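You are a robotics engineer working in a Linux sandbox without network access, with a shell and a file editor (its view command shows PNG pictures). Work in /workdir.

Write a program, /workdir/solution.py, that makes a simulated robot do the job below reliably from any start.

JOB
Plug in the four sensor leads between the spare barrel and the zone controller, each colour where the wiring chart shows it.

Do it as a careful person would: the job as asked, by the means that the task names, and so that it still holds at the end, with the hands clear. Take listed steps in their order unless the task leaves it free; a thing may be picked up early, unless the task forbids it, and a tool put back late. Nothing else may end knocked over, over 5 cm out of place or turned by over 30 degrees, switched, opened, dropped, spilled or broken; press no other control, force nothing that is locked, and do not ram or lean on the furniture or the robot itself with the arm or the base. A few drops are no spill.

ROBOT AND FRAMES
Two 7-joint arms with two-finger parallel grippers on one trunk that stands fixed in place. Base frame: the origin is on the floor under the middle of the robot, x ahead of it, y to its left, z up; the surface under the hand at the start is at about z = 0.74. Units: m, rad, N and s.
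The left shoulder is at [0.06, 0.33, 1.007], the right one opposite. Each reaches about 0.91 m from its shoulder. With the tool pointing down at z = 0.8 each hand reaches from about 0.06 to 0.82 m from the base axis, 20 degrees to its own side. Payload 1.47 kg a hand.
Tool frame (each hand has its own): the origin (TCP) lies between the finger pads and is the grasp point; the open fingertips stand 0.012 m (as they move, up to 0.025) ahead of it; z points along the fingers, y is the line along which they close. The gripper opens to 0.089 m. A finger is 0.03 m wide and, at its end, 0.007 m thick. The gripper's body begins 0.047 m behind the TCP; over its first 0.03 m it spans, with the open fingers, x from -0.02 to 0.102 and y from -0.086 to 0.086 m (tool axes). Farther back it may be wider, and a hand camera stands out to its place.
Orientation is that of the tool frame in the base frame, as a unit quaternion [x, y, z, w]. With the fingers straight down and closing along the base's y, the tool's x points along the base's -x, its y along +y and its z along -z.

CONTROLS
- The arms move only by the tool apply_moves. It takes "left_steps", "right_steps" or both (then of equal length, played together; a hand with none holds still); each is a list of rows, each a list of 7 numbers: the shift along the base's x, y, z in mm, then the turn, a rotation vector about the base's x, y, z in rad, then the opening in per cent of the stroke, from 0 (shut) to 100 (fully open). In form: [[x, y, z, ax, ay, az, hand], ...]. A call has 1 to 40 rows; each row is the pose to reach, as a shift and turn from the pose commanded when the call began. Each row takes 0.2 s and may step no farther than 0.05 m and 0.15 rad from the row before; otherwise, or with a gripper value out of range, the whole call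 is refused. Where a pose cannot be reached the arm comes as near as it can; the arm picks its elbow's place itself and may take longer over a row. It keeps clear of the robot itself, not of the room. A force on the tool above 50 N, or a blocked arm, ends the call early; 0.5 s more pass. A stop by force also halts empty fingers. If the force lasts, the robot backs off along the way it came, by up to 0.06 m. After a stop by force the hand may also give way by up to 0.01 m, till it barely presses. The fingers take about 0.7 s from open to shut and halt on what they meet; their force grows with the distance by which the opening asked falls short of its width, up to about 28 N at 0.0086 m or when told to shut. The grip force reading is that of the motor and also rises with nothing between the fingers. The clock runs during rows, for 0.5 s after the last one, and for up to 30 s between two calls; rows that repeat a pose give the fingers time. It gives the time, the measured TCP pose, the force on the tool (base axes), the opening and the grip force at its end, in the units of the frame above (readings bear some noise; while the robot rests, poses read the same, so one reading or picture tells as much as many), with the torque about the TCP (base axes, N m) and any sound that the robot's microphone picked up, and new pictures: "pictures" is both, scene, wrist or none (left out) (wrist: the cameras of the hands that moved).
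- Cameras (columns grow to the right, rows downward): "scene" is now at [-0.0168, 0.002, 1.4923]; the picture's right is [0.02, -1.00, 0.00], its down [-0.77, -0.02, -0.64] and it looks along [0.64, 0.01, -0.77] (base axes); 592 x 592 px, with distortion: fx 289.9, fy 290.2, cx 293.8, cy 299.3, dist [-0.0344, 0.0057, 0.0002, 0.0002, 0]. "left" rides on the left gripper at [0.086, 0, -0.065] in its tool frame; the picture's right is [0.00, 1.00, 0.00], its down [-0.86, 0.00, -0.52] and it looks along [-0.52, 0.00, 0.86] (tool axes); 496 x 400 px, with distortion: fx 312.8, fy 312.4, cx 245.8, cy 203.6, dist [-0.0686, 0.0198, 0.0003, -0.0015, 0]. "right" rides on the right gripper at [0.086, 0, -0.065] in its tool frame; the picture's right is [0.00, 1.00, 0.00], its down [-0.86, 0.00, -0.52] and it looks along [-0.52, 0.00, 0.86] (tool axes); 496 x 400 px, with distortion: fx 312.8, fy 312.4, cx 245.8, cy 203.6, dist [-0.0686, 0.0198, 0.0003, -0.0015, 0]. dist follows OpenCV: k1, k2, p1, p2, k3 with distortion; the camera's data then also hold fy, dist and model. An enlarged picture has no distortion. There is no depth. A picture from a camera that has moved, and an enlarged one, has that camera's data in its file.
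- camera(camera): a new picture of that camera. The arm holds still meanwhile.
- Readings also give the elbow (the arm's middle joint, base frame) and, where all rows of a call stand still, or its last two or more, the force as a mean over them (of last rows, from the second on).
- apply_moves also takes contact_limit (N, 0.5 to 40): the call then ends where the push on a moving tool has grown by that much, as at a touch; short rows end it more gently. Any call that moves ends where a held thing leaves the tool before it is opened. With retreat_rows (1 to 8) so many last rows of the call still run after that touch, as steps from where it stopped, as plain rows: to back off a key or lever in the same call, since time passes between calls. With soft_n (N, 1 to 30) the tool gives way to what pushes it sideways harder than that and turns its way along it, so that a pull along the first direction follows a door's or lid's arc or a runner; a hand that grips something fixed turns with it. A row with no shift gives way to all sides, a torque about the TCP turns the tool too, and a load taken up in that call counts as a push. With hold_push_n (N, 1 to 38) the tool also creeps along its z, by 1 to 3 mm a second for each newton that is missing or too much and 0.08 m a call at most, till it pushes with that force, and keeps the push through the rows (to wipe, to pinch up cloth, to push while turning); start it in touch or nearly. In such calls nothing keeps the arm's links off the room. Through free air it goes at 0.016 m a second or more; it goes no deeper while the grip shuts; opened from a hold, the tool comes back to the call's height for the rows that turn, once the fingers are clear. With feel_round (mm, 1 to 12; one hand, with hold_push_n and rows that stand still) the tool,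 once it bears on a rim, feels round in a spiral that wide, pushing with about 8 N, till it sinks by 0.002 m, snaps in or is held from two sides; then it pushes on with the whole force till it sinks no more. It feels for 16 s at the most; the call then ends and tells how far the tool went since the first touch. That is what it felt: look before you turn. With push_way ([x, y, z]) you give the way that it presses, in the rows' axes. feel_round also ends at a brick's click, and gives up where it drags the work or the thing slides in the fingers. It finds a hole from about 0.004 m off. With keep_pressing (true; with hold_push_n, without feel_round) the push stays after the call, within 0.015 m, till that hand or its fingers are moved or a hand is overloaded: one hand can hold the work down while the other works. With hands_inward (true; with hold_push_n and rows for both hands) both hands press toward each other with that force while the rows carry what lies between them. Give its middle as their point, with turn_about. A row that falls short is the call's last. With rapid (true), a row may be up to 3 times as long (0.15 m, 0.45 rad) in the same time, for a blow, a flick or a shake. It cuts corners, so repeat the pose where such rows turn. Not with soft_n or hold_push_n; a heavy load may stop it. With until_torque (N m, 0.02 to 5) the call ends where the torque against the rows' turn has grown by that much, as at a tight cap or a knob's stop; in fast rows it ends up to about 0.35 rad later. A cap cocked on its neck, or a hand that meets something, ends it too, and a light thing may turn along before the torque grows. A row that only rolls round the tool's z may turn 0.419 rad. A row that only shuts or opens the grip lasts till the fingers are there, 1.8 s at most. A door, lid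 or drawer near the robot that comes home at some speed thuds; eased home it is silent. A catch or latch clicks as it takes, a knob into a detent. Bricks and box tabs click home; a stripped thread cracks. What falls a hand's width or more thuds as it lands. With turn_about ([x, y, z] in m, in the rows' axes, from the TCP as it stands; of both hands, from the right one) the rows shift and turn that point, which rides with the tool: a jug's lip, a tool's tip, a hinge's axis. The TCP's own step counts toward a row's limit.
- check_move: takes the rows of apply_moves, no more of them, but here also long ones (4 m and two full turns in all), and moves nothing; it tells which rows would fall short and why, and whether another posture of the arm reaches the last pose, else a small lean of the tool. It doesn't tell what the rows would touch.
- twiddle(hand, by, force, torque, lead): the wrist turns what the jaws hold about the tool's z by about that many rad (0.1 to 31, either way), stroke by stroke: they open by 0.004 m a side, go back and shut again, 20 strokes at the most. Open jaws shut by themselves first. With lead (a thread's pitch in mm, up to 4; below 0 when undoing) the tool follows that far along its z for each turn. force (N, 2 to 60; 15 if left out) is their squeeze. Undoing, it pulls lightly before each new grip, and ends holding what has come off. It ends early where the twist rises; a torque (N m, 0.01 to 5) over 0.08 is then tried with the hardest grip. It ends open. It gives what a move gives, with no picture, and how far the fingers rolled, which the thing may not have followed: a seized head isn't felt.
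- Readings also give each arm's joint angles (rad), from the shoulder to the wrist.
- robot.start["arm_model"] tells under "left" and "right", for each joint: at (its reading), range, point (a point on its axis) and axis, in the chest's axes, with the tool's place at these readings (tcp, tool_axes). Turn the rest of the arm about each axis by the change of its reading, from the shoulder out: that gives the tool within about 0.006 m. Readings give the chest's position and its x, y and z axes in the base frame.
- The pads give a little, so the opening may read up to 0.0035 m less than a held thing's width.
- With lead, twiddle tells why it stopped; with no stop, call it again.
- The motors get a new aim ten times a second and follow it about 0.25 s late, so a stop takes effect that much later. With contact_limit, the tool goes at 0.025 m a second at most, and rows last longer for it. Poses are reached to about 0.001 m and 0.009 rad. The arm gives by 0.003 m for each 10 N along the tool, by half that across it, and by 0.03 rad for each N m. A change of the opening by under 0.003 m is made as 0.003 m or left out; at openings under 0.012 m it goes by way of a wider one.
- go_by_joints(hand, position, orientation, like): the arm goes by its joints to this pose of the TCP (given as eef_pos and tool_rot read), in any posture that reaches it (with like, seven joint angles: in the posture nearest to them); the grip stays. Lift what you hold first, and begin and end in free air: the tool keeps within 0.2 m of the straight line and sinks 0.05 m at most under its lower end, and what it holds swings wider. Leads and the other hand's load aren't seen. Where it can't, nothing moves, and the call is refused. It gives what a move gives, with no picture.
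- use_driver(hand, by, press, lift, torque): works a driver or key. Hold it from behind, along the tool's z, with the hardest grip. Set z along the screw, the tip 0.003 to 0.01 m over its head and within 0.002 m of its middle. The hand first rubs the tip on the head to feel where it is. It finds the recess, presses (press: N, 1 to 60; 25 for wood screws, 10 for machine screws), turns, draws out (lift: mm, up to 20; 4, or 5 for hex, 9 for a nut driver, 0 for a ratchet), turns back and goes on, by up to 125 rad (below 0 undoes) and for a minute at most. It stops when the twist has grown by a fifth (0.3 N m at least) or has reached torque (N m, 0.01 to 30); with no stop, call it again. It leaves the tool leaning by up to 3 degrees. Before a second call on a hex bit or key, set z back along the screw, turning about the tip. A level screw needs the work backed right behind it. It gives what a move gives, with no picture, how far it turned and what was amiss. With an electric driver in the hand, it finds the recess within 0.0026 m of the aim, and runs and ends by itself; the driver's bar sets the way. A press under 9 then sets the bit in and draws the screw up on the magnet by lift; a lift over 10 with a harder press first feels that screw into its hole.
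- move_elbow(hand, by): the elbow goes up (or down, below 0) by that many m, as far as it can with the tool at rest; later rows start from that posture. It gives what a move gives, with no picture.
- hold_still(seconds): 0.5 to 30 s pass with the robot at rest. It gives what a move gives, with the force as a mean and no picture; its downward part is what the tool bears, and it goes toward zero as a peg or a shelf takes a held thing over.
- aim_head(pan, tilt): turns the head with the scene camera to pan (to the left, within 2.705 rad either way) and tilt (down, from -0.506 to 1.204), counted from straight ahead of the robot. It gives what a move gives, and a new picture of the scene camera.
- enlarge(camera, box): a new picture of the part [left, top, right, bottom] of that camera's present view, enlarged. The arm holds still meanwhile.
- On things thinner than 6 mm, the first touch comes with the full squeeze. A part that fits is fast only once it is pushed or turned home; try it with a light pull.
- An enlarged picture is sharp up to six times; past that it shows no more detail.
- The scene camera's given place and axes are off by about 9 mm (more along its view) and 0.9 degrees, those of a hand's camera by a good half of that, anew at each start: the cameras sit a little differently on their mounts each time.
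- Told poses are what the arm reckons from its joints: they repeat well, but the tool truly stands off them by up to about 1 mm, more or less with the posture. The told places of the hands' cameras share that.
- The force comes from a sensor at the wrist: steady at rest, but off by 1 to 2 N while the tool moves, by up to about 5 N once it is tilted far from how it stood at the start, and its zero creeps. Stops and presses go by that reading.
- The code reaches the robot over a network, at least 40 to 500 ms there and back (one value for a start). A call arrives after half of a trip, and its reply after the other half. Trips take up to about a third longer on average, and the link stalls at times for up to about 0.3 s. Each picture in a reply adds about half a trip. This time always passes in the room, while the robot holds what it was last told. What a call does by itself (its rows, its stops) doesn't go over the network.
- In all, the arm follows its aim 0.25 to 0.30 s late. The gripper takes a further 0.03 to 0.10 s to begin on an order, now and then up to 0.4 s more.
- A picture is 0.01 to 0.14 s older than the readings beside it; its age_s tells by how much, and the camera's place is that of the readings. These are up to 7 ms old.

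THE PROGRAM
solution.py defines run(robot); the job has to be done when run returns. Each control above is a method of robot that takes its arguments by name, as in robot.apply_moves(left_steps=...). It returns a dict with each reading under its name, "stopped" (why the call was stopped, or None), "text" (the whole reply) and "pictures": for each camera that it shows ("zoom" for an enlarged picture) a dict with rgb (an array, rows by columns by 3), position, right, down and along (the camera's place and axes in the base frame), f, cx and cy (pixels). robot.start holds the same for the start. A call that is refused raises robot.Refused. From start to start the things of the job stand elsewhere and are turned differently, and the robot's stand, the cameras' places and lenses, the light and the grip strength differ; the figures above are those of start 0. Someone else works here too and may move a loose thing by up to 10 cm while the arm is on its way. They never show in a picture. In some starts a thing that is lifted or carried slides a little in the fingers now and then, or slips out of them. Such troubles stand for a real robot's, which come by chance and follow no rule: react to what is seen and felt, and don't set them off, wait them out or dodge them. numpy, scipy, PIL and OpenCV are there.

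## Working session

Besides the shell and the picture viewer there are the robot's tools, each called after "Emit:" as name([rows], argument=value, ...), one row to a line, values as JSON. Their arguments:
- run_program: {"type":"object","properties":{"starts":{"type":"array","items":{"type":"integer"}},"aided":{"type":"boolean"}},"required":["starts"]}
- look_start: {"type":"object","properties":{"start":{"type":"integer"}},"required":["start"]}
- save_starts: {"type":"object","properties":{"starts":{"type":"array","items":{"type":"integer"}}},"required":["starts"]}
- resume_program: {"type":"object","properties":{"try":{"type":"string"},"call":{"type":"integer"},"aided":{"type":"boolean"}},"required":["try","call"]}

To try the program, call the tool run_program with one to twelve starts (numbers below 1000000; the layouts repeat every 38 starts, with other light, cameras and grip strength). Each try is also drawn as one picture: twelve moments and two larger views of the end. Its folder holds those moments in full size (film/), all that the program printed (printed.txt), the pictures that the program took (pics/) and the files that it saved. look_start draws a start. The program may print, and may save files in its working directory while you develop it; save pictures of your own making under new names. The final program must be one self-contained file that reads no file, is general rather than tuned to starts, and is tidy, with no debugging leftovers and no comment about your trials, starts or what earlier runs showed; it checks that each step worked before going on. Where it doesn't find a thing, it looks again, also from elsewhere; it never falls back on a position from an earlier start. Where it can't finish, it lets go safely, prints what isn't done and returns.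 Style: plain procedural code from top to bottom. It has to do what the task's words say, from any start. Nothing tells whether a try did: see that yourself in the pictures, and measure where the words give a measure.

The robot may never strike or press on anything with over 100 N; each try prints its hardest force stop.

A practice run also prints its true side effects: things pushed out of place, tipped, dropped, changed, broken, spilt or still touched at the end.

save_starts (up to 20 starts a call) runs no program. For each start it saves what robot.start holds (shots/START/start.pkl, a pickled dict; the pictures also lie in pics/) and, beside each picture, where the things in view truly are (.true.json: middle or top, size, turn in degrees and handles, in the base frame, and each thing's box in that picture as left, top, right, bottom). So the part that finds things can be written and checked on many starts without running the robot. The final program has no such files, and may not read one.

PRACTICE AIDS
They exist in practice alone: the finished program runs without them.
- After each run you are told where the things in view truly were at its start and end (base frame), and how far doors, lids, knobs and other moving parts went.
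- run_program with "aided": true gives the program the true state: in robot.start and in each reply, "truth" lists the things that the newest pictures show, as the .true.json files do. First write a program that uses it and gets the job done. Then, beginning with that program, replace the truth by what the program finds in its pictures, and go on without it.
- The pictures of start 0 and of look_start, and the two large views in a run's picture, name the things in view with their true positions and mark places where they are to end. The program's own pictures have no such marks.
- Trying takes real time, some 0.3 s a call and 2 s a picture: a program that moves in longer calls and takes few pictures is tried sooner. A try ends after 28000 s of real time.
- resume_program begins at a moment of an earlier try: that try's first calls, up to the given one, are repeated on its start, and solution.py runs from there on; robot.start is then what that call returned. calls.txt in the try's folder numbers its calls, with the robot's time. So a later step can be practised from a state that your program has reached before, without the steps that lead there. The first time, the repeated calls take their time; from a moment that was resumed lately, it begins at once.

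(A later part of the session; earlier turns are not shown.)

Emit:
run_program(starts=[0,11,17,29,28,7,5,27,34,31,16,22], aided=true)

```text
start 0: the program ran to its end; ended at 790 s after 344 calls; force stops 0; side effects: none; picture: runs/029_start0/film.png
truly, at the start (base frame, m): red sensor lead middle [0.45, 0.225, 0.743]; red sensor plug middle [0.425, 0.077, 0.746], turned 120.0 degrees; red sensor plug middle [0.469, 0.076, 0.746], turned 176.0 degrees; yellow sensor lead middle [0.432, -0.174, 0.743]; yellow sensor plug middle [0.428, -0.025, 0.746], turned 169.0 degrees; yellow sensor plug middle [0.472, -0.03, 0.746], turned 168.0 degrees; green sensor lead middle [0.64, 0.283, 0.743]; green sensor plug middle [0.595, 0.148, 0.746], turned 117.0 degrees; green sensor plug middle [0.635, 0.131, 0.746], turned 68.0 degrees; white sensor lead middle [0.569, -0.123, 0.743]; white sensor plug middle [0.512, 0.015, 0.746], turned -177.0 degrees; white sensor plug middle [0.555, 0.026, 0.746], turned 30.0 degrees
truly, at the end (base frame, m): red sensor lead middle [0.576, 0.089, 0.763]; red sensor plug middle [0.648, 0.292, 0.802], turned -90.0 degrees; red sensor plug middle [0.648, -0.117, 0.778], turned -94.0 degrees; yellow sensor lead middle [0.552, 0.082, 0.761]; yellow sensor plug middle [0.648, -0.06, 0.778], turned -89.0 degrees; yellow sensor plug middle [0.648, 0.226, 0.802], turned -83.0 degrees; green sensor lead middle [0.557, -0.04, 0.773]; green sensor plug middle [0.648, 0.16, 0.802], turned -91.0 degrees; green sensor plug middle [0.648, -0.234, 0.778], turned -96.0 degrees; white sensor lead middle [0.531, -0.042, 0.759]; white sensor plug middle [0.648, -0.176, 0.778], turned -86.0 degrees; white sensor plug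 middle [0.648, 0.094, 0.802], turned 89.0 degrees; brass die middle [0.51, -0.617, 0.848], turned -90.0 degrees; red scrap tray middle [0.475, -0.432, 0.755], turned -90.0 degrees; knurled die nut middle [0.51, -0.617, 0.811], turned -90.0 degrees; red tape gun middle [0.539, 0.662, 0.769], turned 5.0 degrees
8 rC yC wL (low) (take) wL wC gR gL gC 789.4

start 11: the program ran to its end; ended at 774 s after 357 calls; force stops 0; side effects: none; picture: runs/029_start11/film.png
truly, at the start (base frame, m): red sensor lead middle [0.312, 0.24, 0.743]; red sensor plug middle [0.303, 0.091, 0.746], turned 126.0 degrees; red sensor plug middle [0.347, 0.095, 0.746], turned -178.0 degrees; yellow sensor lead middle [0.377, -0.267, 0.743]; yellow sensor plug middle [0.283, -0.151, 0.746], turned -153.0 degrees; yellow sensor plug middle [0.321, -0.129, 0.746], turned -154.0 degrees; green sensor lead middle [0.496, 0.169, 0.743]; green sensor plug middle [0.401, 0.054, 0.746], turned 136.0 degrees; green sensor plug middle [0.438, 0.032, 0.746], turned -10.0 degrees; white sensor lead middle [0.534, -0.143, 0.743]; white sensor plug middle [0.506, -0.02, 0.746], turned -151.0 degrees; white sensor plug middle [0.541, 0.006, 0.746], turned 47.0 degrees
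truly, at the end (base frame, m): red sensor lead middle [0.477, 0.039, 0.763]; red sensor plug middle [0.548, 0.242, 0.802], turned -91.0 degrees; red sensor plug middle [0.547, -0.167, 0.778], turned 94.0 degrees; yellow sensor lead middle [0.433, 0.03, 0.772]; yellow sensor plug middle [0.548, -0.11, 0.778], turned -90.0 degrees; yellow sensor plug middle [0.548, 0.177, 0.802], turned 88.0 degrees; green sensor lead middle [0.478, -0.085, 0.764]; green sensor plug middle [0.548, 0.11, 0.802], turned 108.0 degrees; green sensor plug middle [0.548, -0.283, 0.778], turned 91.0 degrees; white sensor lead middle [0.446, -0.055, 0.761]; white sensor plug middle [0.548, -0.226, 0.778], turned -86.0 degrees; white sensor plug middle [0.548, 0.045, 0.802], turned -59.0 degrees; red scrap tray middle [0.375, -0.481, 0.755], turned -90.0 degrees; brass die middle [0.41, -0.666, 0.848], turned -90.0 degrees; knurled die nut middle [0.41, -0.666, 0.811], turned -90.0 degrees; red tape gun middle [0.439, 0.612, 0.769], turned 5.0 degrees
8 wR wL gC rC yC wL wC x x 773.6

start 17: the program ran to its end; ended at 811 s after 346 calls; force stops 0; side effects: none; picture: runs/029_start17/film.png
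truly, at the start (base frame, m): red sensor lead middle [0.329, 0.261, 0.743]; red sensor plug middle [0.257, 0.127, 0.746], turned 120.0 degrees; red sensor plug middle [0.299, 0.117, 0.747], turned 169.0 degrees; yellow sensor lead middle [0.27, -0.261, 0.743]; yellow sensor plug middle [0.23, -0.116, 0.747], turned -114.0 degrees; yellow sensor plug middle [0.275, -0.112, 0.747], turned -110.0 degrees; green sensor lead middle [0.335, 0.269, 0.745]; green sensor plug middle [0.376, 0.126, 0.746], turned -155.0 degrees; green sensor plug middle [0.415, 0.143, 0.746], turned -160.0 degrees; white sensor lead middle [0.302, -0.089, 0.743]; white sensor plug middle [0.359, 0.048, 0.746], turned -18.0 degrees; white sensor plug middle [0.397, 0.025, 0.746], turned 26.0 degrees
truly, at the end (base frame, m): red sensor lead middle [0.425, 0.088, 0.762]; red sensor plug middle [0.498, 0.292, 0.802], turned -90.0 degrees; red sensor plug middle [0.498, -0.117, 0.778], turned -105.0 degrees; yellow sensor lead middle [0.379, 0.081, 0.773]; yellow sensor plug middle [0.498, -0.06, 0.778], turned 92.0 degrees; yellow sensor plug middle [0.498, 0.226, 0.802], turned 90.0 degrees; green sensor lead middle [0.418, -0.034, 0.762]; green sensor plug middle [0.498, 0.16, 0.802], turned -91.0 degrees; green sensor plug middle [0.498, -0.233, 0.778], turned 99.0 degrees; white sensor lead middle [0.4, -0.03, 0.764]; white sensor plug middle [0.498, -0.176, 0.778], turned -89.0 degrees; white sensor plug middle [0.498, 0.094, 0.802], turned 88.0 degrees; brass die middle [0.36, -0.617, 0.848], turned -90.0 degrees; knurled die nut middle [0.36, -0.617, 0.811], turned -90.0 degrees; red scrap tray middle [0.325, -0.432, 0.755], turned -90.0 degrees; red tape gun middle [0.389, 0.662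, 0.769], turned 5.0 degrees
8 gL gL gC wL wC rC yL yC 810.6

start 29: the program ran to its end; ended at 1634 s after 583 calls; force stops 0; side effects: none; picture: runs/029_start29/film.png
truly, at the start (base frame, m): red sensor lead middle [0.381, 0.324, 0.743]; red sensor plug middle [0.397, 0.175, 0.746], turned 136.0 degrees; red sensor plug middle [0.44, 0.186, 0.746], turned -168.0 degrees; yellow sensor lead middle [0.471, -0.141, 0.743]; yellow sensor plug middle [0.382, -0.02, 0.746], turned -147.0 degrees; yellow sensor plug middle [0.42, -0.001, 0.746], turned 37.0 degrees; green sensor lead middle [0.633, 0.14, 0.743]; green sensor plug middle [0.589, -0.003, 0.746], turned 159.0 degrees; green sensor plug middle [0.632, -0.009, 0.746], turned 13.0 degrees; white sensor lead middle [0.417, -0.178, 0.744]; white sensor plug middle [0.496, -0.05, 0.747], turned -49.0 degrees; white sensor plug middle [0.53, -0.082, 0.747], turned 148.0 degrees; red scrap tray middle [0.475, -0.382, 0.755], turned -90.0 degrees
truly, at the end (base frame, m): red sensor lead middle [0.56, 0.141, 0.774]; red sensor plug middle [0.648, 0.342, 0.802], turned -93.0 degrees; red sensor plug middle [0.648, -0.067, 0.778], turned 90.0 degrees; yellow sensor lead middle [0.554, 0.126, 0.769]; yellow sensor plug middle [0.648, -0.01, 0.778], turned -89.0 degrees; yellow sensor plug middle [0.648, 0.276, 0.802], turned -88.0 degrees; green sensor lead middle [0.555, 0.01, 0.771]; green sensor plug middle [0.648, 0.21, 0.802], turned 91.0 degrees; green sensor plug middle [0.648, -0.184, 0.778], turned -91.0 degrees; white sensor lead middle [0.539, 0.008, 0.756]; white sensor plug middle [0.648, -0.126, 0.778], turned -74.0 degrees; white sensor plug middle [0.648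, 0.144, 0.802], turned 88.0 degrees; brass die middle [0.51, -0.567, 0.848], turned -90.0 degrees; knurled die nut middle [0.51, -0.567, 0.811], turned -90.0 degrees; red scrap tray middle [0.475, -0.382, 0.755], turned -90.0 degrees
8 wL wC gR gL gL gL rL gC x x x (plug) gL yC rC gC x x x (plug) gC 1632.4

start 28: the program ran to its end; ended at 831 s after 379 calls; force stops 0; side effects: none; picture: runs/029_start28/film.png
truly, at the start (base frame, m): red sensor lead middle [0.43, 0.199, 0.743]; red sensor plug middle [0.413, 0.05, 0.746], turned 123.0 degrees; red sensor plug middle [0.457, 0.052, 0.746], turned 179.0 degrees; yellow sensor lead middle [0.415, -0.193, 0.743]; yellow sensor plug middle [0.365, -0.052, 0.746], turned -172.0 degrees; yellow sensor plug middle [0.408, -0.044, 0.746], turned -173.0 degrees; green sensor lead middle [0.627, 0.118, 0.743]; green sensor plug middle [0.612, -0.03, 0.746], turned 171.0 degrees; green sensor plug middle [0.656, -0.028, 0.746], turned 24.0 degrees; white sensor lead middle [0.582, -0.168, 0.743]; white sensor plug middle [0.481, -0.06, 0.746], turned -150.0 degrees; white sensor plug middle [0.515, -0.033, 0.746], turned -166.0 degrees; red scrap tray middle [0.475, -0.482, 0.755], turned -90.0 degrees
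truly, at the end (base frame, m): red sensor lead middle [0.57, 0.038, 0.762]; red sensor plug middle [0.648, 0.242, 0.802], turned -90.0 degrees; red sensor plug middle [0.648, -0.168, 0.778], turned -107.0 degrees; yellow sensor lead middle [0.538, 0.029, 0.764]; yellow sensor plug middle [0.648, -0.11, 0.778], turned -90.0 degrees; yellow sensor plug middle [0.648, 0.176, 0.802], turned 21.0 degrees; green sensor lead middle [0.58, -0.09, 0.771]; green sensor plug middle [0.648, 0.11, 0.802], turned 90.0 degrees; green sensor plug middle [0.648, -0.283, 0.778], turned 90.0 degrees; white sensor lead middle [0.564, -0.092, 0.759]; white sensor plug middle [0.648, -0.226, 0.778], turned 72.0 degrees; white sensor plug middle [0.648, 0.044, 0.802], turned 89.0 degrees; red scrap tray middle [0.475, -0.482, 0.755], turned -90.0 degrees; brass die middle [0.51, -0.667, 0.848], turned -90.0 degrees; knurled die nut middle [0.51, -0.667, 0.811], turned -90.0 degrees; red tape gun middle [0.539, 0.612, 0.769], turned 5.0 degrees
8 wC gR gL gC x x x (plug) gC x rC yC 830.1

start 7: the program ran to its end; ended at 860 s after 344 calls; force stops 0; side effects: none; picture: runs/029_start7/film.png
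truly, at the start (base frame, m): red sensor lead middle [0.252, 0.191, 0.743]; red sensor plug middle [0.262, 0.042, 0.746], turned 133.0 degrees; red sensor plug middle [0.305, 0.051, 0.746], turned -170.0 degrees; yellow sensor lead middle [0.322, -0.219, 0.744]; yellow sensor plug middle [0.271, -0.079, 0.746], turned -172.0 degrees; yellow sensor plug middle [0.313, -0.071, 0.746], turned -172.0 degrees; green sensor lead middle [0.503, 0.027, 0.743]; green sensor plug middle [0.454, -0.1, 0.746], turned 59.0 degrees; green sensor plug middle [0.49, -0.125, 0.746], turned 115.0 degrees; white sensor lead middle [0.337, -0.308, 0.743]; white sensor plug middle [0.355, -0.164, 0.747], turned -178.0 degrees; white sensor plug middle [0.399, -0.169, 0.746], turned -9.0 degrees; red scrap tray middle [0.325, -0.532, 0.755], turned -90.0 degrees; empty spool middle [0.798, -0.368, 0.963], turned 93.0 degrees
truly, at the end (base frame, m): red sensor lead middle [0.41, -0.016, 0.768]; red sensor plug middle [0.498, 0.192, 0.802], turned -90.0 degrees; red sensor plug middle [0.498, -0.217, 0.778], turned -103.0 degrees; yellow sensor lead middle [0.383, -0.02, 0.77]; yellow sensor plug middle [0.498, -0.16, 0.778], turned -89.0 degrees; yellow sensor plug middle [0.498, 0.126, 0.802], turned 88.0 degrees; green sensor lead middle [0.402, -0.138, 0.768]; green sensor plug middle [0.498, -0.333, 0.778], turned -90.0 degrees; green sensor plug middle [0.498, 0.06, 0.802], turned 93.0 degrees; white sensor lead middle [0.394, -0.153, 0.761]; white sensor plug middle [0.498, -0.276, 0.778], turned -89.0 degrees; white sensor plug middle [0.498, -0.006, 0.802], turned 59.0 degrees; red scrap tray middle [0.325, -0.532, 0.755], turned -90.0 degrees; red tape gun middle [0.389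, 0.562, 0.769], turned 5.0 degrees; brass die middle [0.36, -0.717, 0.848], turned -90.0 degrees; knurled die nut middle [0.36, -0.717, 0.811], turned -90.0 degrees
8 wL wC gR gL gC rC yL yC 858.9

start 5: the program ran to its end; ended at 680 s after 324 calls; force stops 0; side effects: none; picture: runs/029_start5/film.png
truly, at the start (base frame, m): red sensor lead middle [0.371, 0.204, 0.743]; red sensor plug middle [0.378, 0.055, 0.746], turned 151.0 degrees; red sensor plug middle [0.421, 0.063, 0.746], turned -172.0 degrees; yellow sensor lead middle [0.381, -0.192, 0.743]; yellow sensor plug middle [0.392, -0.043, 0.746], turned 164.0 degrees; yellow sensor plug middle [0.435, -0.052, 0.746], turned 163.0 degrees; green sensor lead middle [0.601, 0.259, 0.743]; green sensor plug middle [0.534, 0.125, 0.746], turned 150.0 degrees; green sensor plug middle [0.576, 0.112, 0.746], turned 4.0 degrees; white sensor lead middle [0.578, -0.175, 0.743]; white sensor plug middle [0.609, -0.029, 0.746], turned 149.0 degrees; white sensor plug middle [0.65, -0.044, 0.746], turned -4.0 degrees
truly, at the end (base frame, m): red sensor lead middle [0.573, 0.088, 0.762]; red sensor plug middle [0.648, 0.292, 0.802], turned -91.0 degrees; red sensor plug middle [0.648, -0.117, 0.778], turned -95.0 degrees; yellow sensor lead middle [0.533, 0.076, 0.769]; yellow sensor plug middle [0.648, -0.06, 0.778], turned -89.0 degrees; yellow sensor plug middle [0.648, 0.227, 0.802], turned -85.0 degrees; green sensor lead middle [0.568, -0.036, 0.765]; green sensor plug middle [0.648, 0.16, 0.802], turned 103.0 degrees; green sensor plug middle [0.648, -0.233, 0.778], turned 91.0 degrees; white sensor lead middle [0.556, -0.049, 0.762]; white sensor plug middle [0.648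, -0.176, 0.778], turned -86.0 degrees; white sensor plug middle [0.648, 0.095, 0.802], turned 89.0 degrees; brass die middle [0.51, -0.616, 0.848], turned -90.0 degrees; red scrap tray middle [0.475, -0.431, 0.755], turned -90.0 degrees; knurled die nut middle [0.51, -0.616, 0.811], turned -90.0 degrees; red tape gun middle [0.539, 0.662, 0.769], turned 5.0 degrees
8 wL wC gL gC rC yC 679.6

start 27: the program ran to its end; ended at 805 s after 357 calls; force stops 0; side effects: none; picture: runs/029_start27/film.png
truly, at the start (base frame, m): red sensor lead middle [0.301, 0.192, 0.74]; red sensor plug middle [0.322, 0.043, 0.746], turned -163.0 degrees; red sensor plug middle [0.364, 0.057, 0.746], turned -163.0 degrees; yellow sensor lead middle [0.428, -0.218, 0.743]; yellow sensor plug middle [0.369, -0.081, 0.746], turned -169.0 degrees; yellow sensor plug middle [0.411, -0.07, 0.746], turned -170.0 degrees; green sensor lead middle [0.56, 0.079, 0.743]; green sensor plug middle [0.53, -0.067, 0.746], turned 165.0 degrees; green sensor plug middle [0.574, -0.069, 0.746], turned 18.0 degrees; white sensor lead middle [0.569, -0.309, 0.743]; white sensor plug middle [0.522, -0.172, 0.746], turned 177.0 degrees; white sensor plug middle [0.564, -0.159, 0.746], turned 71.0 degrees; red scrap tray middle [0.425, -0.482, 0.755], turned -90.0 degrees
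truly, at the end (base frame, m): red sensor lead middle [0.528, 0.04, 0.762]; red sensor plug middle [0.598, 0.242, 0.802], turned -92.0 degrees; red sensor plug middle [0.598, -0.167, 0.778], turned -92.0 degrees; yellow sensor lead middle [0.484, 0.031, 0.772]; yellow sensor plug middle [0.598, -0.11, 0.778], turned -90.0 degrees; yellow sensor plug middle [0.598, 0.176, 0.802], turned -14.0 degrees; green sensor lead middle [0.529, -0.085, 0.764]; green sensor plug middle [0.598, 0.11, 0.802], turned -91.0 degrees; green sensor plug middle [0.598, -0.284, 0.778], turned -77.0 degrees; white sensor lead middle [0.488, -0.084, 0.763]; white sensor plug middle [0.598, -0.226, 0.778], turned 90.0 degrees; white sensor plug middle [0.598, 0.045, 0.802], turned 89.0 degrees; red scrap tray middle [0.425, -0.482, 0.755], turned -90.0 degrees; brass die middle [0.46, -0.667, 0.848], turned -90.0 degrees; knurled die nut middle [0.46, -0.667, 0.811], turned -90.0 degrees; red tape gun middle [0.489, 0.612, 0.769], turned 5.0 degrees
8 gL gC (reh) x x rC yC wL wC 804.7

start 34: the program ran to its end; ended at 717 s after 340 calls; force stops 0; side effects: none; picture: runs/029_start34/film.png
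truly, at the start (base frame, m): red sensor lead middle [0.393, 0.239, 0.743]; red sensor plug middle [0.419, 0.091, 0.746], turned 140.0 degrees; red sensor plug middle [0.46, 0.105, 0.746], turned -165.0 degrees; yellow sensor lead middle [0.485, -0.176, 0.743]; yellow sensor plug middle [0.401, -0.052, 0.746], turned -158.0 degrees; yellow sensor plug middle [0.441, -0.033, 0.746], turned -159.0 degrees; green sensor lead middle [0.518, 0.294, 0.743]; green sensor plug middle [0.545, 0.148, 0.746], turned -173.0 degrees; green sensor plug middle [0.587, 0.162, 0.746], turned 40.0 degrees; white sensor lead middle [0.627, -0.161, 0.743]; white sensor plug middle [0.578, -0.028, 0.746], turned -160.0 degrees; white sensor plug middle [0.618, -0.009, 0.746], turned 35.0 degrees; red scrap tray middle [0.475, -0.432, 0.755], turned -90.0 degrees
truly, at the end (base frame, m): red sensor lead middle [0.577, 0.089, 0.763]; red sensor plug middle [0.648, 0.292, 0.802], turned -90.0 degrees; red sensor plug middle [0.648, -0.117, 0.778], turned -92.0 degrees; yellow sensor lead middle [0.56, 0.079, 0.765]; yellow sensor plug middle [0.648, -0.06, 0.778], turned -89.0 degrees; yellow sensor plug middle [0.648, 0.226, 0.802], turned -73.0 degrees; green sensor lead middle [0.556, -0.031, 0.767]; green sensor plug middle [0.648, 0.16, 0.802], turned -90.0 degrees; green sensor plug middle [0.648, -0.234, 0.778], turned 87.0 degrees; white sensor lead middle [0.533, -0.027, 0.759]; white sensor plug middle [0.648, -0.176, 0.778], turned -84.0 degrees; white sensor plug middle [0.648, 0.094, 0.802], turned 87.0 degrees; brass die middle [0.51, -0.617, 0.848], turned -90.0 degrees; red scrap tray middle [0.475, -0.432, 0.755], turned -90.0 degrees; knurled die nut middle [0.51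, -0.617, 0.811], turned -90.0 degrees; red tape gun middle [0.539, 0.662, 0.769], turned 5.0 degrees
8 rC (reh) (reh) yC wR wL wC gL gC x 716.6

start 31: the program ran to its end; ended at 668 s after 309 calls; force stops 0; side effects: none; picture: runs/029_start31/film.png
truly, at the start (base frame, m): red sensor lead middle [0.393, 0.278, 0.743]; red sensor plug middle [0.342, 0.138, 0.746], turned 109.0 degrees; red sensor plug middle [0.385, 0.129, 0.746], turned 166.0 degrees; yellow sensor lead middle [0.395, -0.253, 0.743]; yellow sensor plug middle [0.383, -0.104, 0.746], turned 172.0 degrees; yellow sensor plug middle [0.427, -0.107, 0.746], turned 171.0 degrees; green sensor lead middle [0.585, 0.27, 0.743]; green sensor plug middle [0.534, 0.129, 0.746], turned 157.0 degrees; green sensor plug middle [0.578, 0.121, 0.746], turned 10.0 degrees; white sensor lead middle [0.524, -0.128, 0.743]; white sensor plug middle [0.428, -0.014, 0.746], turned -159.0 degrees; white sensor plug middle [0.466, 0.009, 0.746], turned 48.0 degrees
truly, at the end (base frame, m): red sensor lead middle [0.53, 0.089, 0.762]; red sensor plug middle [0.598, 0.292, 0.802], turned -90.0 degrees; red sensor plug middle [0.598, -0.117, 0.778], turned -97.0 degrees; yellow sensor lead middle [0.485, 0.077, 0.766]; yellow sensor plug middle [0.598, -0.059, 0.778], turned -89.0 degrees; yellow sensor plug middle [0.598, 0.226, 0.802], turned 84.0 degrees; green sensor lead middle [0.514, -0.035, 0.765]; green sensor plug middle [0.598, 0.16, 0.802], turned -90.0 degrees; green sensor plug middle [0.598, -0.233, 0.778], turned 91.0 degrees; white sensor lead middle [0.534, -0.039, 0.76]; white sensor plug middle [0.598, -0.176, 0.778], turned -50.0 degrees; white sensor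 plug middle [0.598, 0.095, 0.802], turned 89.0 degrees; brass die middle [0.46, -0.616, 0.848], turned -90.0 degrees; knurled die nut middle [0.46, -0.616, 0.811], turned -90.0 degrees; red scrap tray middle [0.425, -0.431, 0.755], turned -90.0 degrees; red tape gun middle [0.489, 0.662, 0.769], turned 5.0 degrees
8 wC gR rC gL gC yC 667.5

start 16: the program ran to its end; ended at 869 s after 377 calls; force stops 0; side effects: none; picture: runs/029_start16/film.png
truly, at the start (base frame, m): red sensor lead middle [0.497, 0.246, 0.744]; red sensor plug middle [0.392, 0.139, 0.746], turned -31.0 degrees; red sensor plug middle [0.437, 0.108, 0.747], turned -61.0 degrees; yellow sensor lead middle [0.484, -0.26, 0.743]; yellow sensor plug middle [0.412, -0.13, 0.746], turned -163.0 degrees; yellow sensor plug middle [0.453, -0.114, 0.746], turned -164.0 degrees; green sensor lead middle [0.46, 0.166, 0.743]; green sensor plug middle [0.411, 0.025, 0.746], turned 171.0 degrees; green sensor plug middle [0.459, 0.017, 0.746], turned 172.0 degrees; white sensor lead middle [0.574, -0.096, 0.743]; white sensor plug middle [0.583, 0.053, 0.746], turned 157.0 degrees; white sensor plug middle [0.626, 0.044, 0.746], turned 4.0 degrees; red scrap tray middle [0.475, -0.432, 0.755], turned -90.0 degrees
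truly, at the end (base frame, m): red sensor lead middle [0.575, 0.09, 0.764]; red sensor plug middle [0.648, 0.292, 0.802], turned -91.0 degrees; red sensor plug middle [0.648, -0.118, 0.778], turned 91.0 degrees; yellow sensor lead middle [0.544, 0.085, 0.761]; yellow sensor plug middle [0.648, -0.06, 0.778], turned -84.0 degrees; yellow sensor plug middle [0.648, 0.226, 0.802], turned 84.0 degrees; green sensor lead middle [0.563, -0.036, 0.769]; green sensor plug middle [0.648, 0.16, 0.802], turned -95.0 degrees; green sensor plug middle [0.648, -0.234, 0.778], turned 96.0 degrees; white sensor lead middle [0.542, -0.052, 0.759]; white sensor plug middle [0.648, -0.176, 0.778], turned -89.0 degrees; white sensor plug middle [0.648, 0.094, 0.802], turned 83.0 degrees; brass die middle [0.51, -0.617, 0.848], turned -90.0 degrees; red scrap tray middle [0.475, -0.432, 0.755], turned -90.0 degrees; knurled die nut middle [0.51, -0.617, 0.811], turned -90.0 degrees; red tape gun middle [0.539, 0.662, 0.769], turned 5.0 degrees
8 rL rL rC wL wC gC yL yC 868.5

start 22: the program ran to its end; ended at 943 s after 379 calls; force stops 0; side effects: none; picture: runs/029_start22/film.png
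truly, at the start (base frame, m): red sensor lead middle [0.524, 0.29, 0.743]; red sensor plug middle [0.484, 0.146, 0.746], turned 104.0 degrees; red sensor plug middle [0.527, 0.141, 0.746], turned 171.0 degrees; yellow sensor lead middle [0.463, -0.201, 0.743]; yellow sensor plug middle [0.375, -0.081, 0.746], turned -155.0 degrees; yellow sensor plug middle [0.413, -0.06, 0.746], turned -156.0 degrees; green sensor lead middle [0.559, 0.128, 0.743]; green sensor plug middle [0.599, -0.015, 0.746], turned -169.0 degrees; green sensor plug middle [0.639, 0.003, 0.746], turned 169.0 degrees; white sensor lead middle [0.544, -0.325, 0.743]; white sensor plug middle [0.548, -0.179, 0.746], turned 162.0 degrees; white sensor plug middle [0.592, -0.185, 0.746], turned 31.0 degrees; red scrap tray middle [0.475, -0.482, 0.755], turned -90.0 degrees
truly, at the end (base frame, m): red sensor lead middle [0.581, 0.039, 0.761]; red sensor plug middle [0.648, 0.242, 0.802], turned -90.0 degrees; red sensor plug middle [0.648, -0.167, 0.778], turned 99.0 degrees; yellow sensor lead middle [0.534, 0.028, 0.767]; yellow sensor plug middle [0.648, -0.11, 0.777], turned -86.0 degrees; yellow sensor plug middle [0.648, 0.176, 0.802], turned 84.0 degrees; green sensor lead middle [0.559, -0.085, 0.762]; green sensor plug middle [0.648, 0.11, 0.802], turned -107.0 degrees; green sensor plug middle [0.648, -0.284, 0.778], turned 92.0 degrees; white sensor lead middle [0.561, -0.093, 0.764]; white sensor plug middle [0.648, -0.226, 0.778], turned -86.0 degrees; white sensor plug middle [0.648, 0.044, 0.802], turned 89.0 degrees; red scrap tray middle [0.474, -0.486, 0.755], turned -93.0 degrees; brass die middle [0.51, -0.667, 0.848], turned -90.0 degrees; knurled die nut middle [0.51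, -0.667, 0.811], turned -90.0 degrees; red tape gun middle [0.539, 0.612, 0.769], turned 5.0 degrees
8 wL wC rL rC gL gC yC x x 941.6
```

```bash
cd /workdir && cp -r src tmp/src_029
for s in 29 28 11 27 22 34; do echo "=== $s"; grep -E "call|press.*False|hold9|FAILED|out of reach|stopped in" -A1 runs/029_start$s/log.txt | grep -E "call|press|hold9|FAILED|out of reach|stopped in" | sed 's/approached as far as the arm can//; s/the commanded pose is now the measured one//; s/tool went since the first touch//; s/stopped in row//' | cut -c1-210; done
```

```text
=== 29
0 call 18 wL 2.22 right (0.345 -0.259 -206) (0.537 0.025 1) (0.450 -0.274 -196)
1 call 40 wC 1.81 right(0.493 -0.030 -291) left(0.562 -0.085 87) (0.358 -0.105 -291)
2 call 107 gR 1.66 left (0.633 0.216 -0)
3 call 118 gL 1.54 left (0.569 0.247 42) (0.519 -0.036 1) (0.449 0.277 12)
    128 l cont6 [0.5211, -0.0105, 1.1143] 17 0 0 o 0.0036  left hand out of reach, : row 9 (row 9: joint 1 at its end (1 is at the shoulder); short by 0.007 m and 0.017 rad)
4 call 140 gL 1.74 left (0.470 0.277 301) (0.524 0.289 1) (0.530 -0.023 181)
5 call 164 gL 2.33 left (0.551 -0.020 28) (0.474 0.285 1) (0.566 -0.005 18)
6 call 184 rL 2.61 left (0.353 0.435 201) (0.447 0.073 1) (0.443 0.375 181)
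7 call 205 gC 1.09 left(0.553 0.219 131) right(0.450 0.203 -270) (0.613 0.294 131)
  press 233 l False 5/-0 7/-0 9/-0 11/-0 11/4 11/9 11/13 11/16 11/19 11/23 11/27 11/0 | yz -0.4,-0.3 -1.0,-0.8 -1.0,-1.0
    248 l hold9 feel5 [0.6344, 0.21, 0.8283] 0 -6 0 o 0.0128  the left : [0.0025, -0.0002, 0.0063]  2 (left hand): it sank and bears again, or is held from two sides; 
  press 249 l False 14/5 14/10 14/12 14/17 14/19 14/24 14/27 14/30 14/0 | yz -0.3,5.5 -0.4,5.7 -0.3,5.1
    261 l hold9 feel9 [0.6347, 0.2085, 0.8289] -1 -4 4 o 0.0128  the left : [0.0027, -0.0017, 0.0075]
  press 262 l False 14/13 14/19 14/22 14/24 14/27 14/10 | yz -0.4,5.6 -0.5,5.6 -0.2,5.3
  FAILED plug_in
8 call 287 gL 2.21 right (0.486 0.020 -244) (0.506 -0.279 1) (0.531 0.050 -184)
9 call 309 yC 2.34 left(0.421 -0.023 100) right(0.385 -0.036 -265) (0.541 -0.023 100)
10 call 377 rC 1.09 left(0.404 0.139 281) right(0.485 0.140 -97) (0.344 0.214 281)
11 call 440 gC 1.02 right(0.543 -0.212 -94) left(0.456 -0.107 270) (0.573 -0.197 -94)
  press 466 r False 2/8 5/5 5/8 6/10 6/13 7/15 7/20 7/22 7/27 8/28 8/-1 | yz 0.1,0.6 -0.4,1.7 -0.4,1.0
    480 r hold9 feel5 [0.629, -0.1848, 0.8001] 1 -5 2 o 0.0128  the right : [0.0066, -0.0031, 0.0024]  2 (right hand): it sank and bears again, or is held from two sides; 
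  press 481 r False 8/5 8/8 9/13 9/16 9/20 9/21 10/22 10/27 10/1 | yz -0.2,1.0 -0.1,1.2 -0.6,0.4
    493 r hold9 feel9 [0.6288, -0.1843, 0.801] 1 -5 0 o 0.0128  the right : [0.0057, -0.0008, 0.0017]  2 (right hand): it sank and bears again, or is held from two sides; 
  press 494 r False 7/5 8/8 8/11 8/15 8/18 9/22 9/24 10/27 10/29 11/0 | yz -0.2,1.6 -0.3,1.4 -0.1,0.5
  FAILED plug_in
12 call 523 gC 1.39 right(0.484 -0.180 -18) left(0.485 0.221 0) (0.469 -0.135 -18)
13 call 583 END []
=== 28
0 call 18 wC 1.76 right(0.486 -0.071 -236) left(0.521 -0.043 124) (0.411 -0.146 -236)
1 call 81 gR 1.52 left (0.618 0.224 -0)
2 call 92 gL 1.42 left (0.547 0.223 61) (0.527 0.242 1) (0.532 -0.077 181)
    111 l  [0.3183, 0.416, 1.0337] 26 -5 0 o 0.022  left hand out of reach, : row 10 (row 10: joint 3, 7 at its end (1 is at the shoulder); short by 0.011 m and 0.087 rad)
3 call 115 gC 1.04 right(0.506 0.166 -273) left(0.564 0.148 93) (0.416 0.046 -273)
  press 158 l False 4/3 4/6 4/10 4/14 4/3 | yz -1.3,-0.4 -1.6,-0.4 -1.9,-1.1
    166 l hold9 feel5 [0.6303, 0.1085, 0.8267] -0 -3 3 o 0.0127  the left : [0.0049, 0.0005, 0.0055]
  press 167 l False 9/13 9/16 9/21 9/22 9/25 9/30 9/8 | yz 0.4,3.3 0.4,3.0 0.5,2.8
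    177 l hold9 feel9 [0.6295, 0.1095, 0.8264] 1 -5 0 o 0.0127  the left : [0.0042, 0.0005, 0.0055]  2 (left hand): it sank and bears again, or is held from two sides; 
  press 178 l False 8/6 8/9 8/14 9/16 9/19 9/24 9/27 9/30 9/3 | yz 0.2,3.9 0.0,3.9 0.0,3.7
  FAILED plug_in
4 call 200 gC 0.71 left(0.480 0.112 30) None
  press 214 l False 4/3 4/8 8/5 9/7 10/7 10/10 10/15 11/18 11/22 12/23 12/27 12/3 | yz -0.1,0.0 -0.1,0.9 0.2,0.2
    229 l hold9 feel5 [0.6312, 0.1098, 0.8238] -1 -4 1 o 0.0127  the left : [0.0065, 0.0004, 0.0019]  2 (left hand): it sank and bears again, or is held from two sides; 
5 call 248 rC 0.91 right(0.454 0.068 -90) left(0.409 0.066 273) (0.559 0.053 -90)
6 call 313 yC 0.84 left(0.406 -0.056 98) right(0.363 -0.064 -260) (0.526 -0.071 98)
7 call 379 END []
=== 11
0 call 18 wR 2.44 right (0.519 -0.237 0)
1 call 29 wL 2.12 right (0.460 -0.248 15) (0.360 0.060 1) (0.445 -0.263 15)
2 call 49 gC 2.17 left(0.409 0.064 240) right(0.445 0.043 -118) (0.334 0.139 240)
3 call 116 rC 1.46 right(0.347 0.105 -82) left(0.304 0.101 278) (0.482 0.150 -82)
4 call 185 yC 1.60 left(0.332 -0.141 120) right(0.295 -0.163 -242) (0.437 -0.111 120)
5 call 253 wL 1.46 right (0.436 -0.263 3) (0.331 -0.052 1) (0.406 -0.368 13)
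6 call 273 wC 0.82 left(0.400 -0.131 147) right(0.320 -0.180 -214) (0.445 -0.101 147)
  press 314 r False 4/2 5/5 5/9 6/11 6/1 | yz -1.3,-1.4 -1.2,-1.5 -1.2,-1.6
    322 r hold9 feel5 [0.53, -0.2261, 0.7976] 0 -4 1 o 0.013  the right : [0.0044, -0.0006, 0.0008]  2 (right hand): it sank and bears again, or is held from two sides; 
  press 323 r False 9/7 9/10 9/13 9/16 9/19 9/23 10/24 10/25 12/28 12/4 | yz -1.3,-1.2 -1.1,-1.2 -1.2,-1.0
    336 r hold9 feel9 [0.5331, -0.2263, 0.7997] 0 -4 1 o 0.013  the right : [0.0063, -0.0007, 0.0019]  2 (right hand): it sank and bears again, or is held from two sides; 
7 call 357 END []
=== 27
0 call 18 gL 1.80 left (0.538 0.164 80) (0.519 -0.006 1) (0.403 0.314 20)
1 call 38 gC 1.45 right(0.501 0.072 -62) left(0.395 0.121 301) (0.546 0.117 -62)
  FAILED rehearse
  press 87 l False 2/8 2/11 2/1 | yz -0.5,-0.3 -0.1,-0.3 -0.1,-0.5
    93 l hold9 feel5 [0.5795, 0.111, 0.8199] -0 -5 -0 o 0.0129  the left : [0.0073, 0.002, -0.0031]  2 (left hand): it sank and bears again, or is held from two sides; 
  press 94 l False 9/4 9/8 9/12 9/15 9/18 9/22 10/25 10/28 10/-1 | yz 1.7,-3.4 1.5,-3.3 1.8,-3.3
    106 l hold9 feel9 [0.5813, 0.1113, 0.8212] -1 -4 -1 o 0.0129  the left : [0.009, 0.0029, -0.0007]  2 (left hand): it sank and bears again, or is held from two sides; 
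2 call 128 rC 1.32 right(0.358 0.069 -72) left(0.316 0.056 290) (0.523 0.114 -72)
3 call 196 yC 1.25 left(0.412 -0.084 103) right(0.369 -0.095 -258) (0.517 -0.084 103)
4 call 261 wL 1.19 right (0.564 -0.409 -360) (0.375 -0.088 1) (0.534 -0.364 -330)
    283 r  [0.3135, -0.4546, 1.0385] -34 -5 -0 o 0.0215  right hand out of reach, : row 12 (row 12: joint 3, 7 at its end (1 is at the shoulder); short by 0.004 m and 0.105 rad)
5 call 287 wC 0.82 right(0.383 -0.195 -242) left(0.408 -0.133 125) (0.323 -0.255 -242)
6 call 357 END []
=== 22
0 call 18 wL 2.39 right (0.551 -0.415 -142) (0.504 0.050 1) (0.431 -0.280 -192)
1 call 41 wC 2.13 right(0.456 -0.034 -277) left(0.525 -0.107 85) (0.336 -0.139 -277)
2 call 109 rL 1.80 left (0.529 0.398 189) (0.458 -0.014 1) (0.409 0.293 189)
3 call 131 rC 1.34 right(0.486 0.063 -90) left(0.398 0.054 296) (0.576 0.063 -90)
4 call 199 gL 1.16 left (0.524 0.224 -4) (0.466 -0.016 1) (0.434 0.299 6)
5 call 219 gC 0.93 left(0.432 0.056 274) right(0.499 0.092 -97) (0.342 0.146 274)
6 call 285 yC 0.84 left(0.418 -0.074 117) right(0.379 -0.094 -244) (0.523 -0.044 117)
  press 325 r False 4/1 5/4 6/6 7/10 9/7 9/13 10/14 10/19 10/21 10/23 11/26 11/28 11/-0 | yz -0.6,-0.5 -0.5,-0.2 -0.3,-0.5
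    341 r hold9 feel5 [0.6336, -0.1095, 0.8004] 1 -4 -0 o 0.0127  the right : [0.0063, -0.0005, 0.0016]  2 (right hand): it sank and bears again, or is held from two sides; 
  press 342 r False 12/4 12/9 13/12 13/15 13/16 13/21 13/22 14/25 14/29 14/-0 | yz -0.4,0.4 -0.6,0.6 -0.6,0.6
    355 r hold9 feel9 [0.6331, -0.1089, 0.8001] -0 -5 -0 o 0.0127  the right : [0.0068, -0.0003, 0.0008]  2 (right hand): it sank and bears again, or is held from two sides; 
7 call 379 END []
=== 34
0 call 18 rC 1.92 right(0.453 0.119 -71) left(0.411 0.105 291) (0.558 0.089 -71)
  FAILED rehearse
  FAILED rehearse
1 call 91 yC 1.99 left(0.443 -0.046 114) right(0.403 -0.066 -247) (0.548 -0.031 114)
2 call 155 wR 1.92 right (0.626 -0.263 0)
3 call 166 wL 1.68 right (0.564 -0.272 4) (0.504 -0.047 1) (0.369 -0.317 -26)
4 call 186 wC 1.43 right(0.432 -0.104 -288) left(0.510 -0.125 81) (0.342 -0.179 -288)
5 call 248 gL 1.27 left (0.484 0.402 -4) (0.451 0.031 1) (0.364 0.327 16)
6 call 268 gC 0.90 right(0.472 0.127 -87) left(0.390 0.091 299) (0.547 0.082 -87)
  press 297 r False 1/4 2/9 1/12 0/1 | yz 0.4,1.2 0.4,1.2 1.4,0.7
    304 r hold9 feel5 [0.6289, -0.2335, 0.8016] 0 -5 -1 o 0.0128  the right : [0.0069, 0.0002, 0.0018]  2 (right hand): it sank and bears again, or is held from two sides; 
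7 call 340 END []
```

View /workdir/runs/029_start29/maps.png

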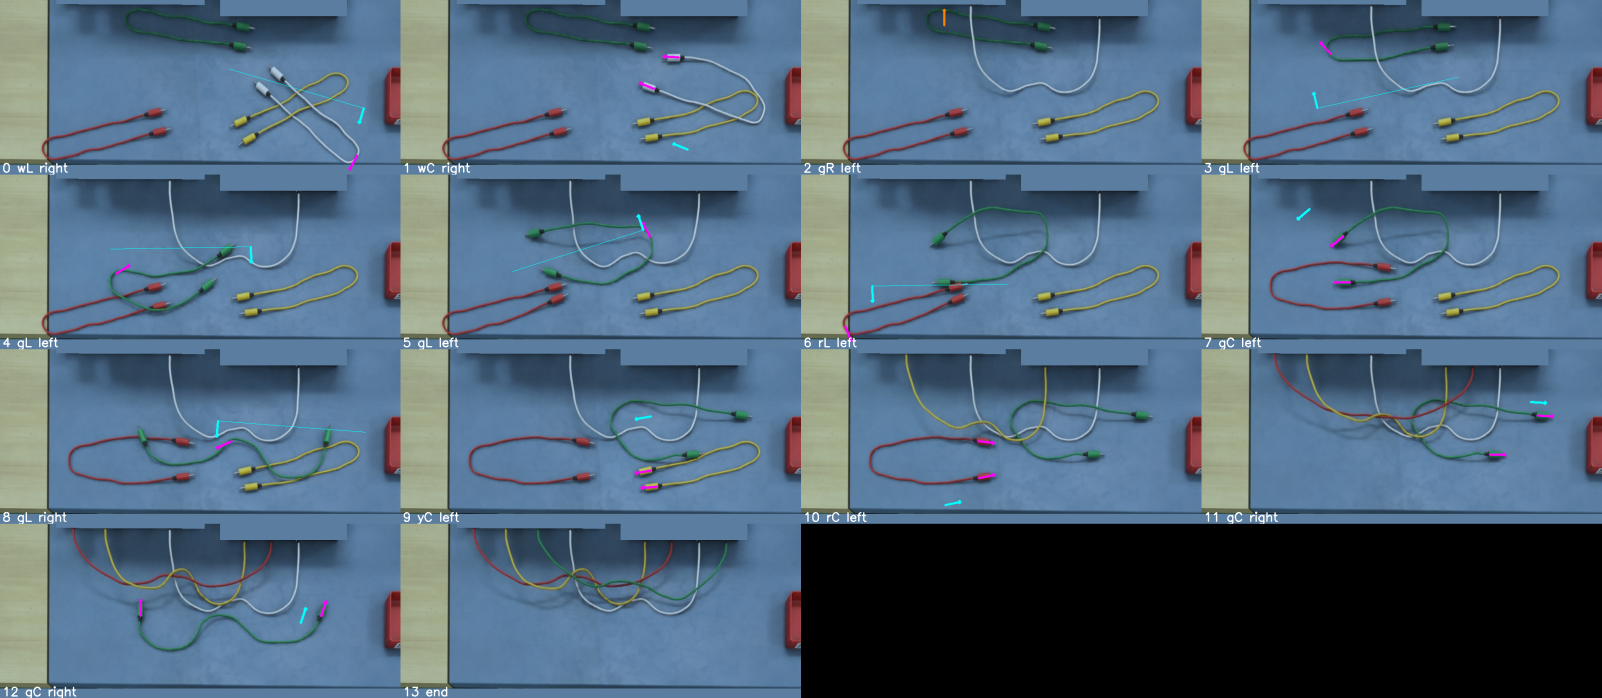

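```bash
cd /workdir; ls; wc -l src/*.py; cat build.sh
```

```text
build.sh
pics
runs
shots
solution.py
src
start0
tmp
   74 src/dev_a.py
   12 src/dev_b.py
   58 src/dev_c.py
   72 src/p1_geom.py
  136 src/p2_fix.py
   38 src/p3_cal.py
  146 src/p4_leads.py
  161 src/p5_move.py
  345 src/p6_act.py
  265 src/p7_plan.py
 1307 total
cd /workdir/src; cat p?_*.py dev_a.py $1 > ../solution.py
```

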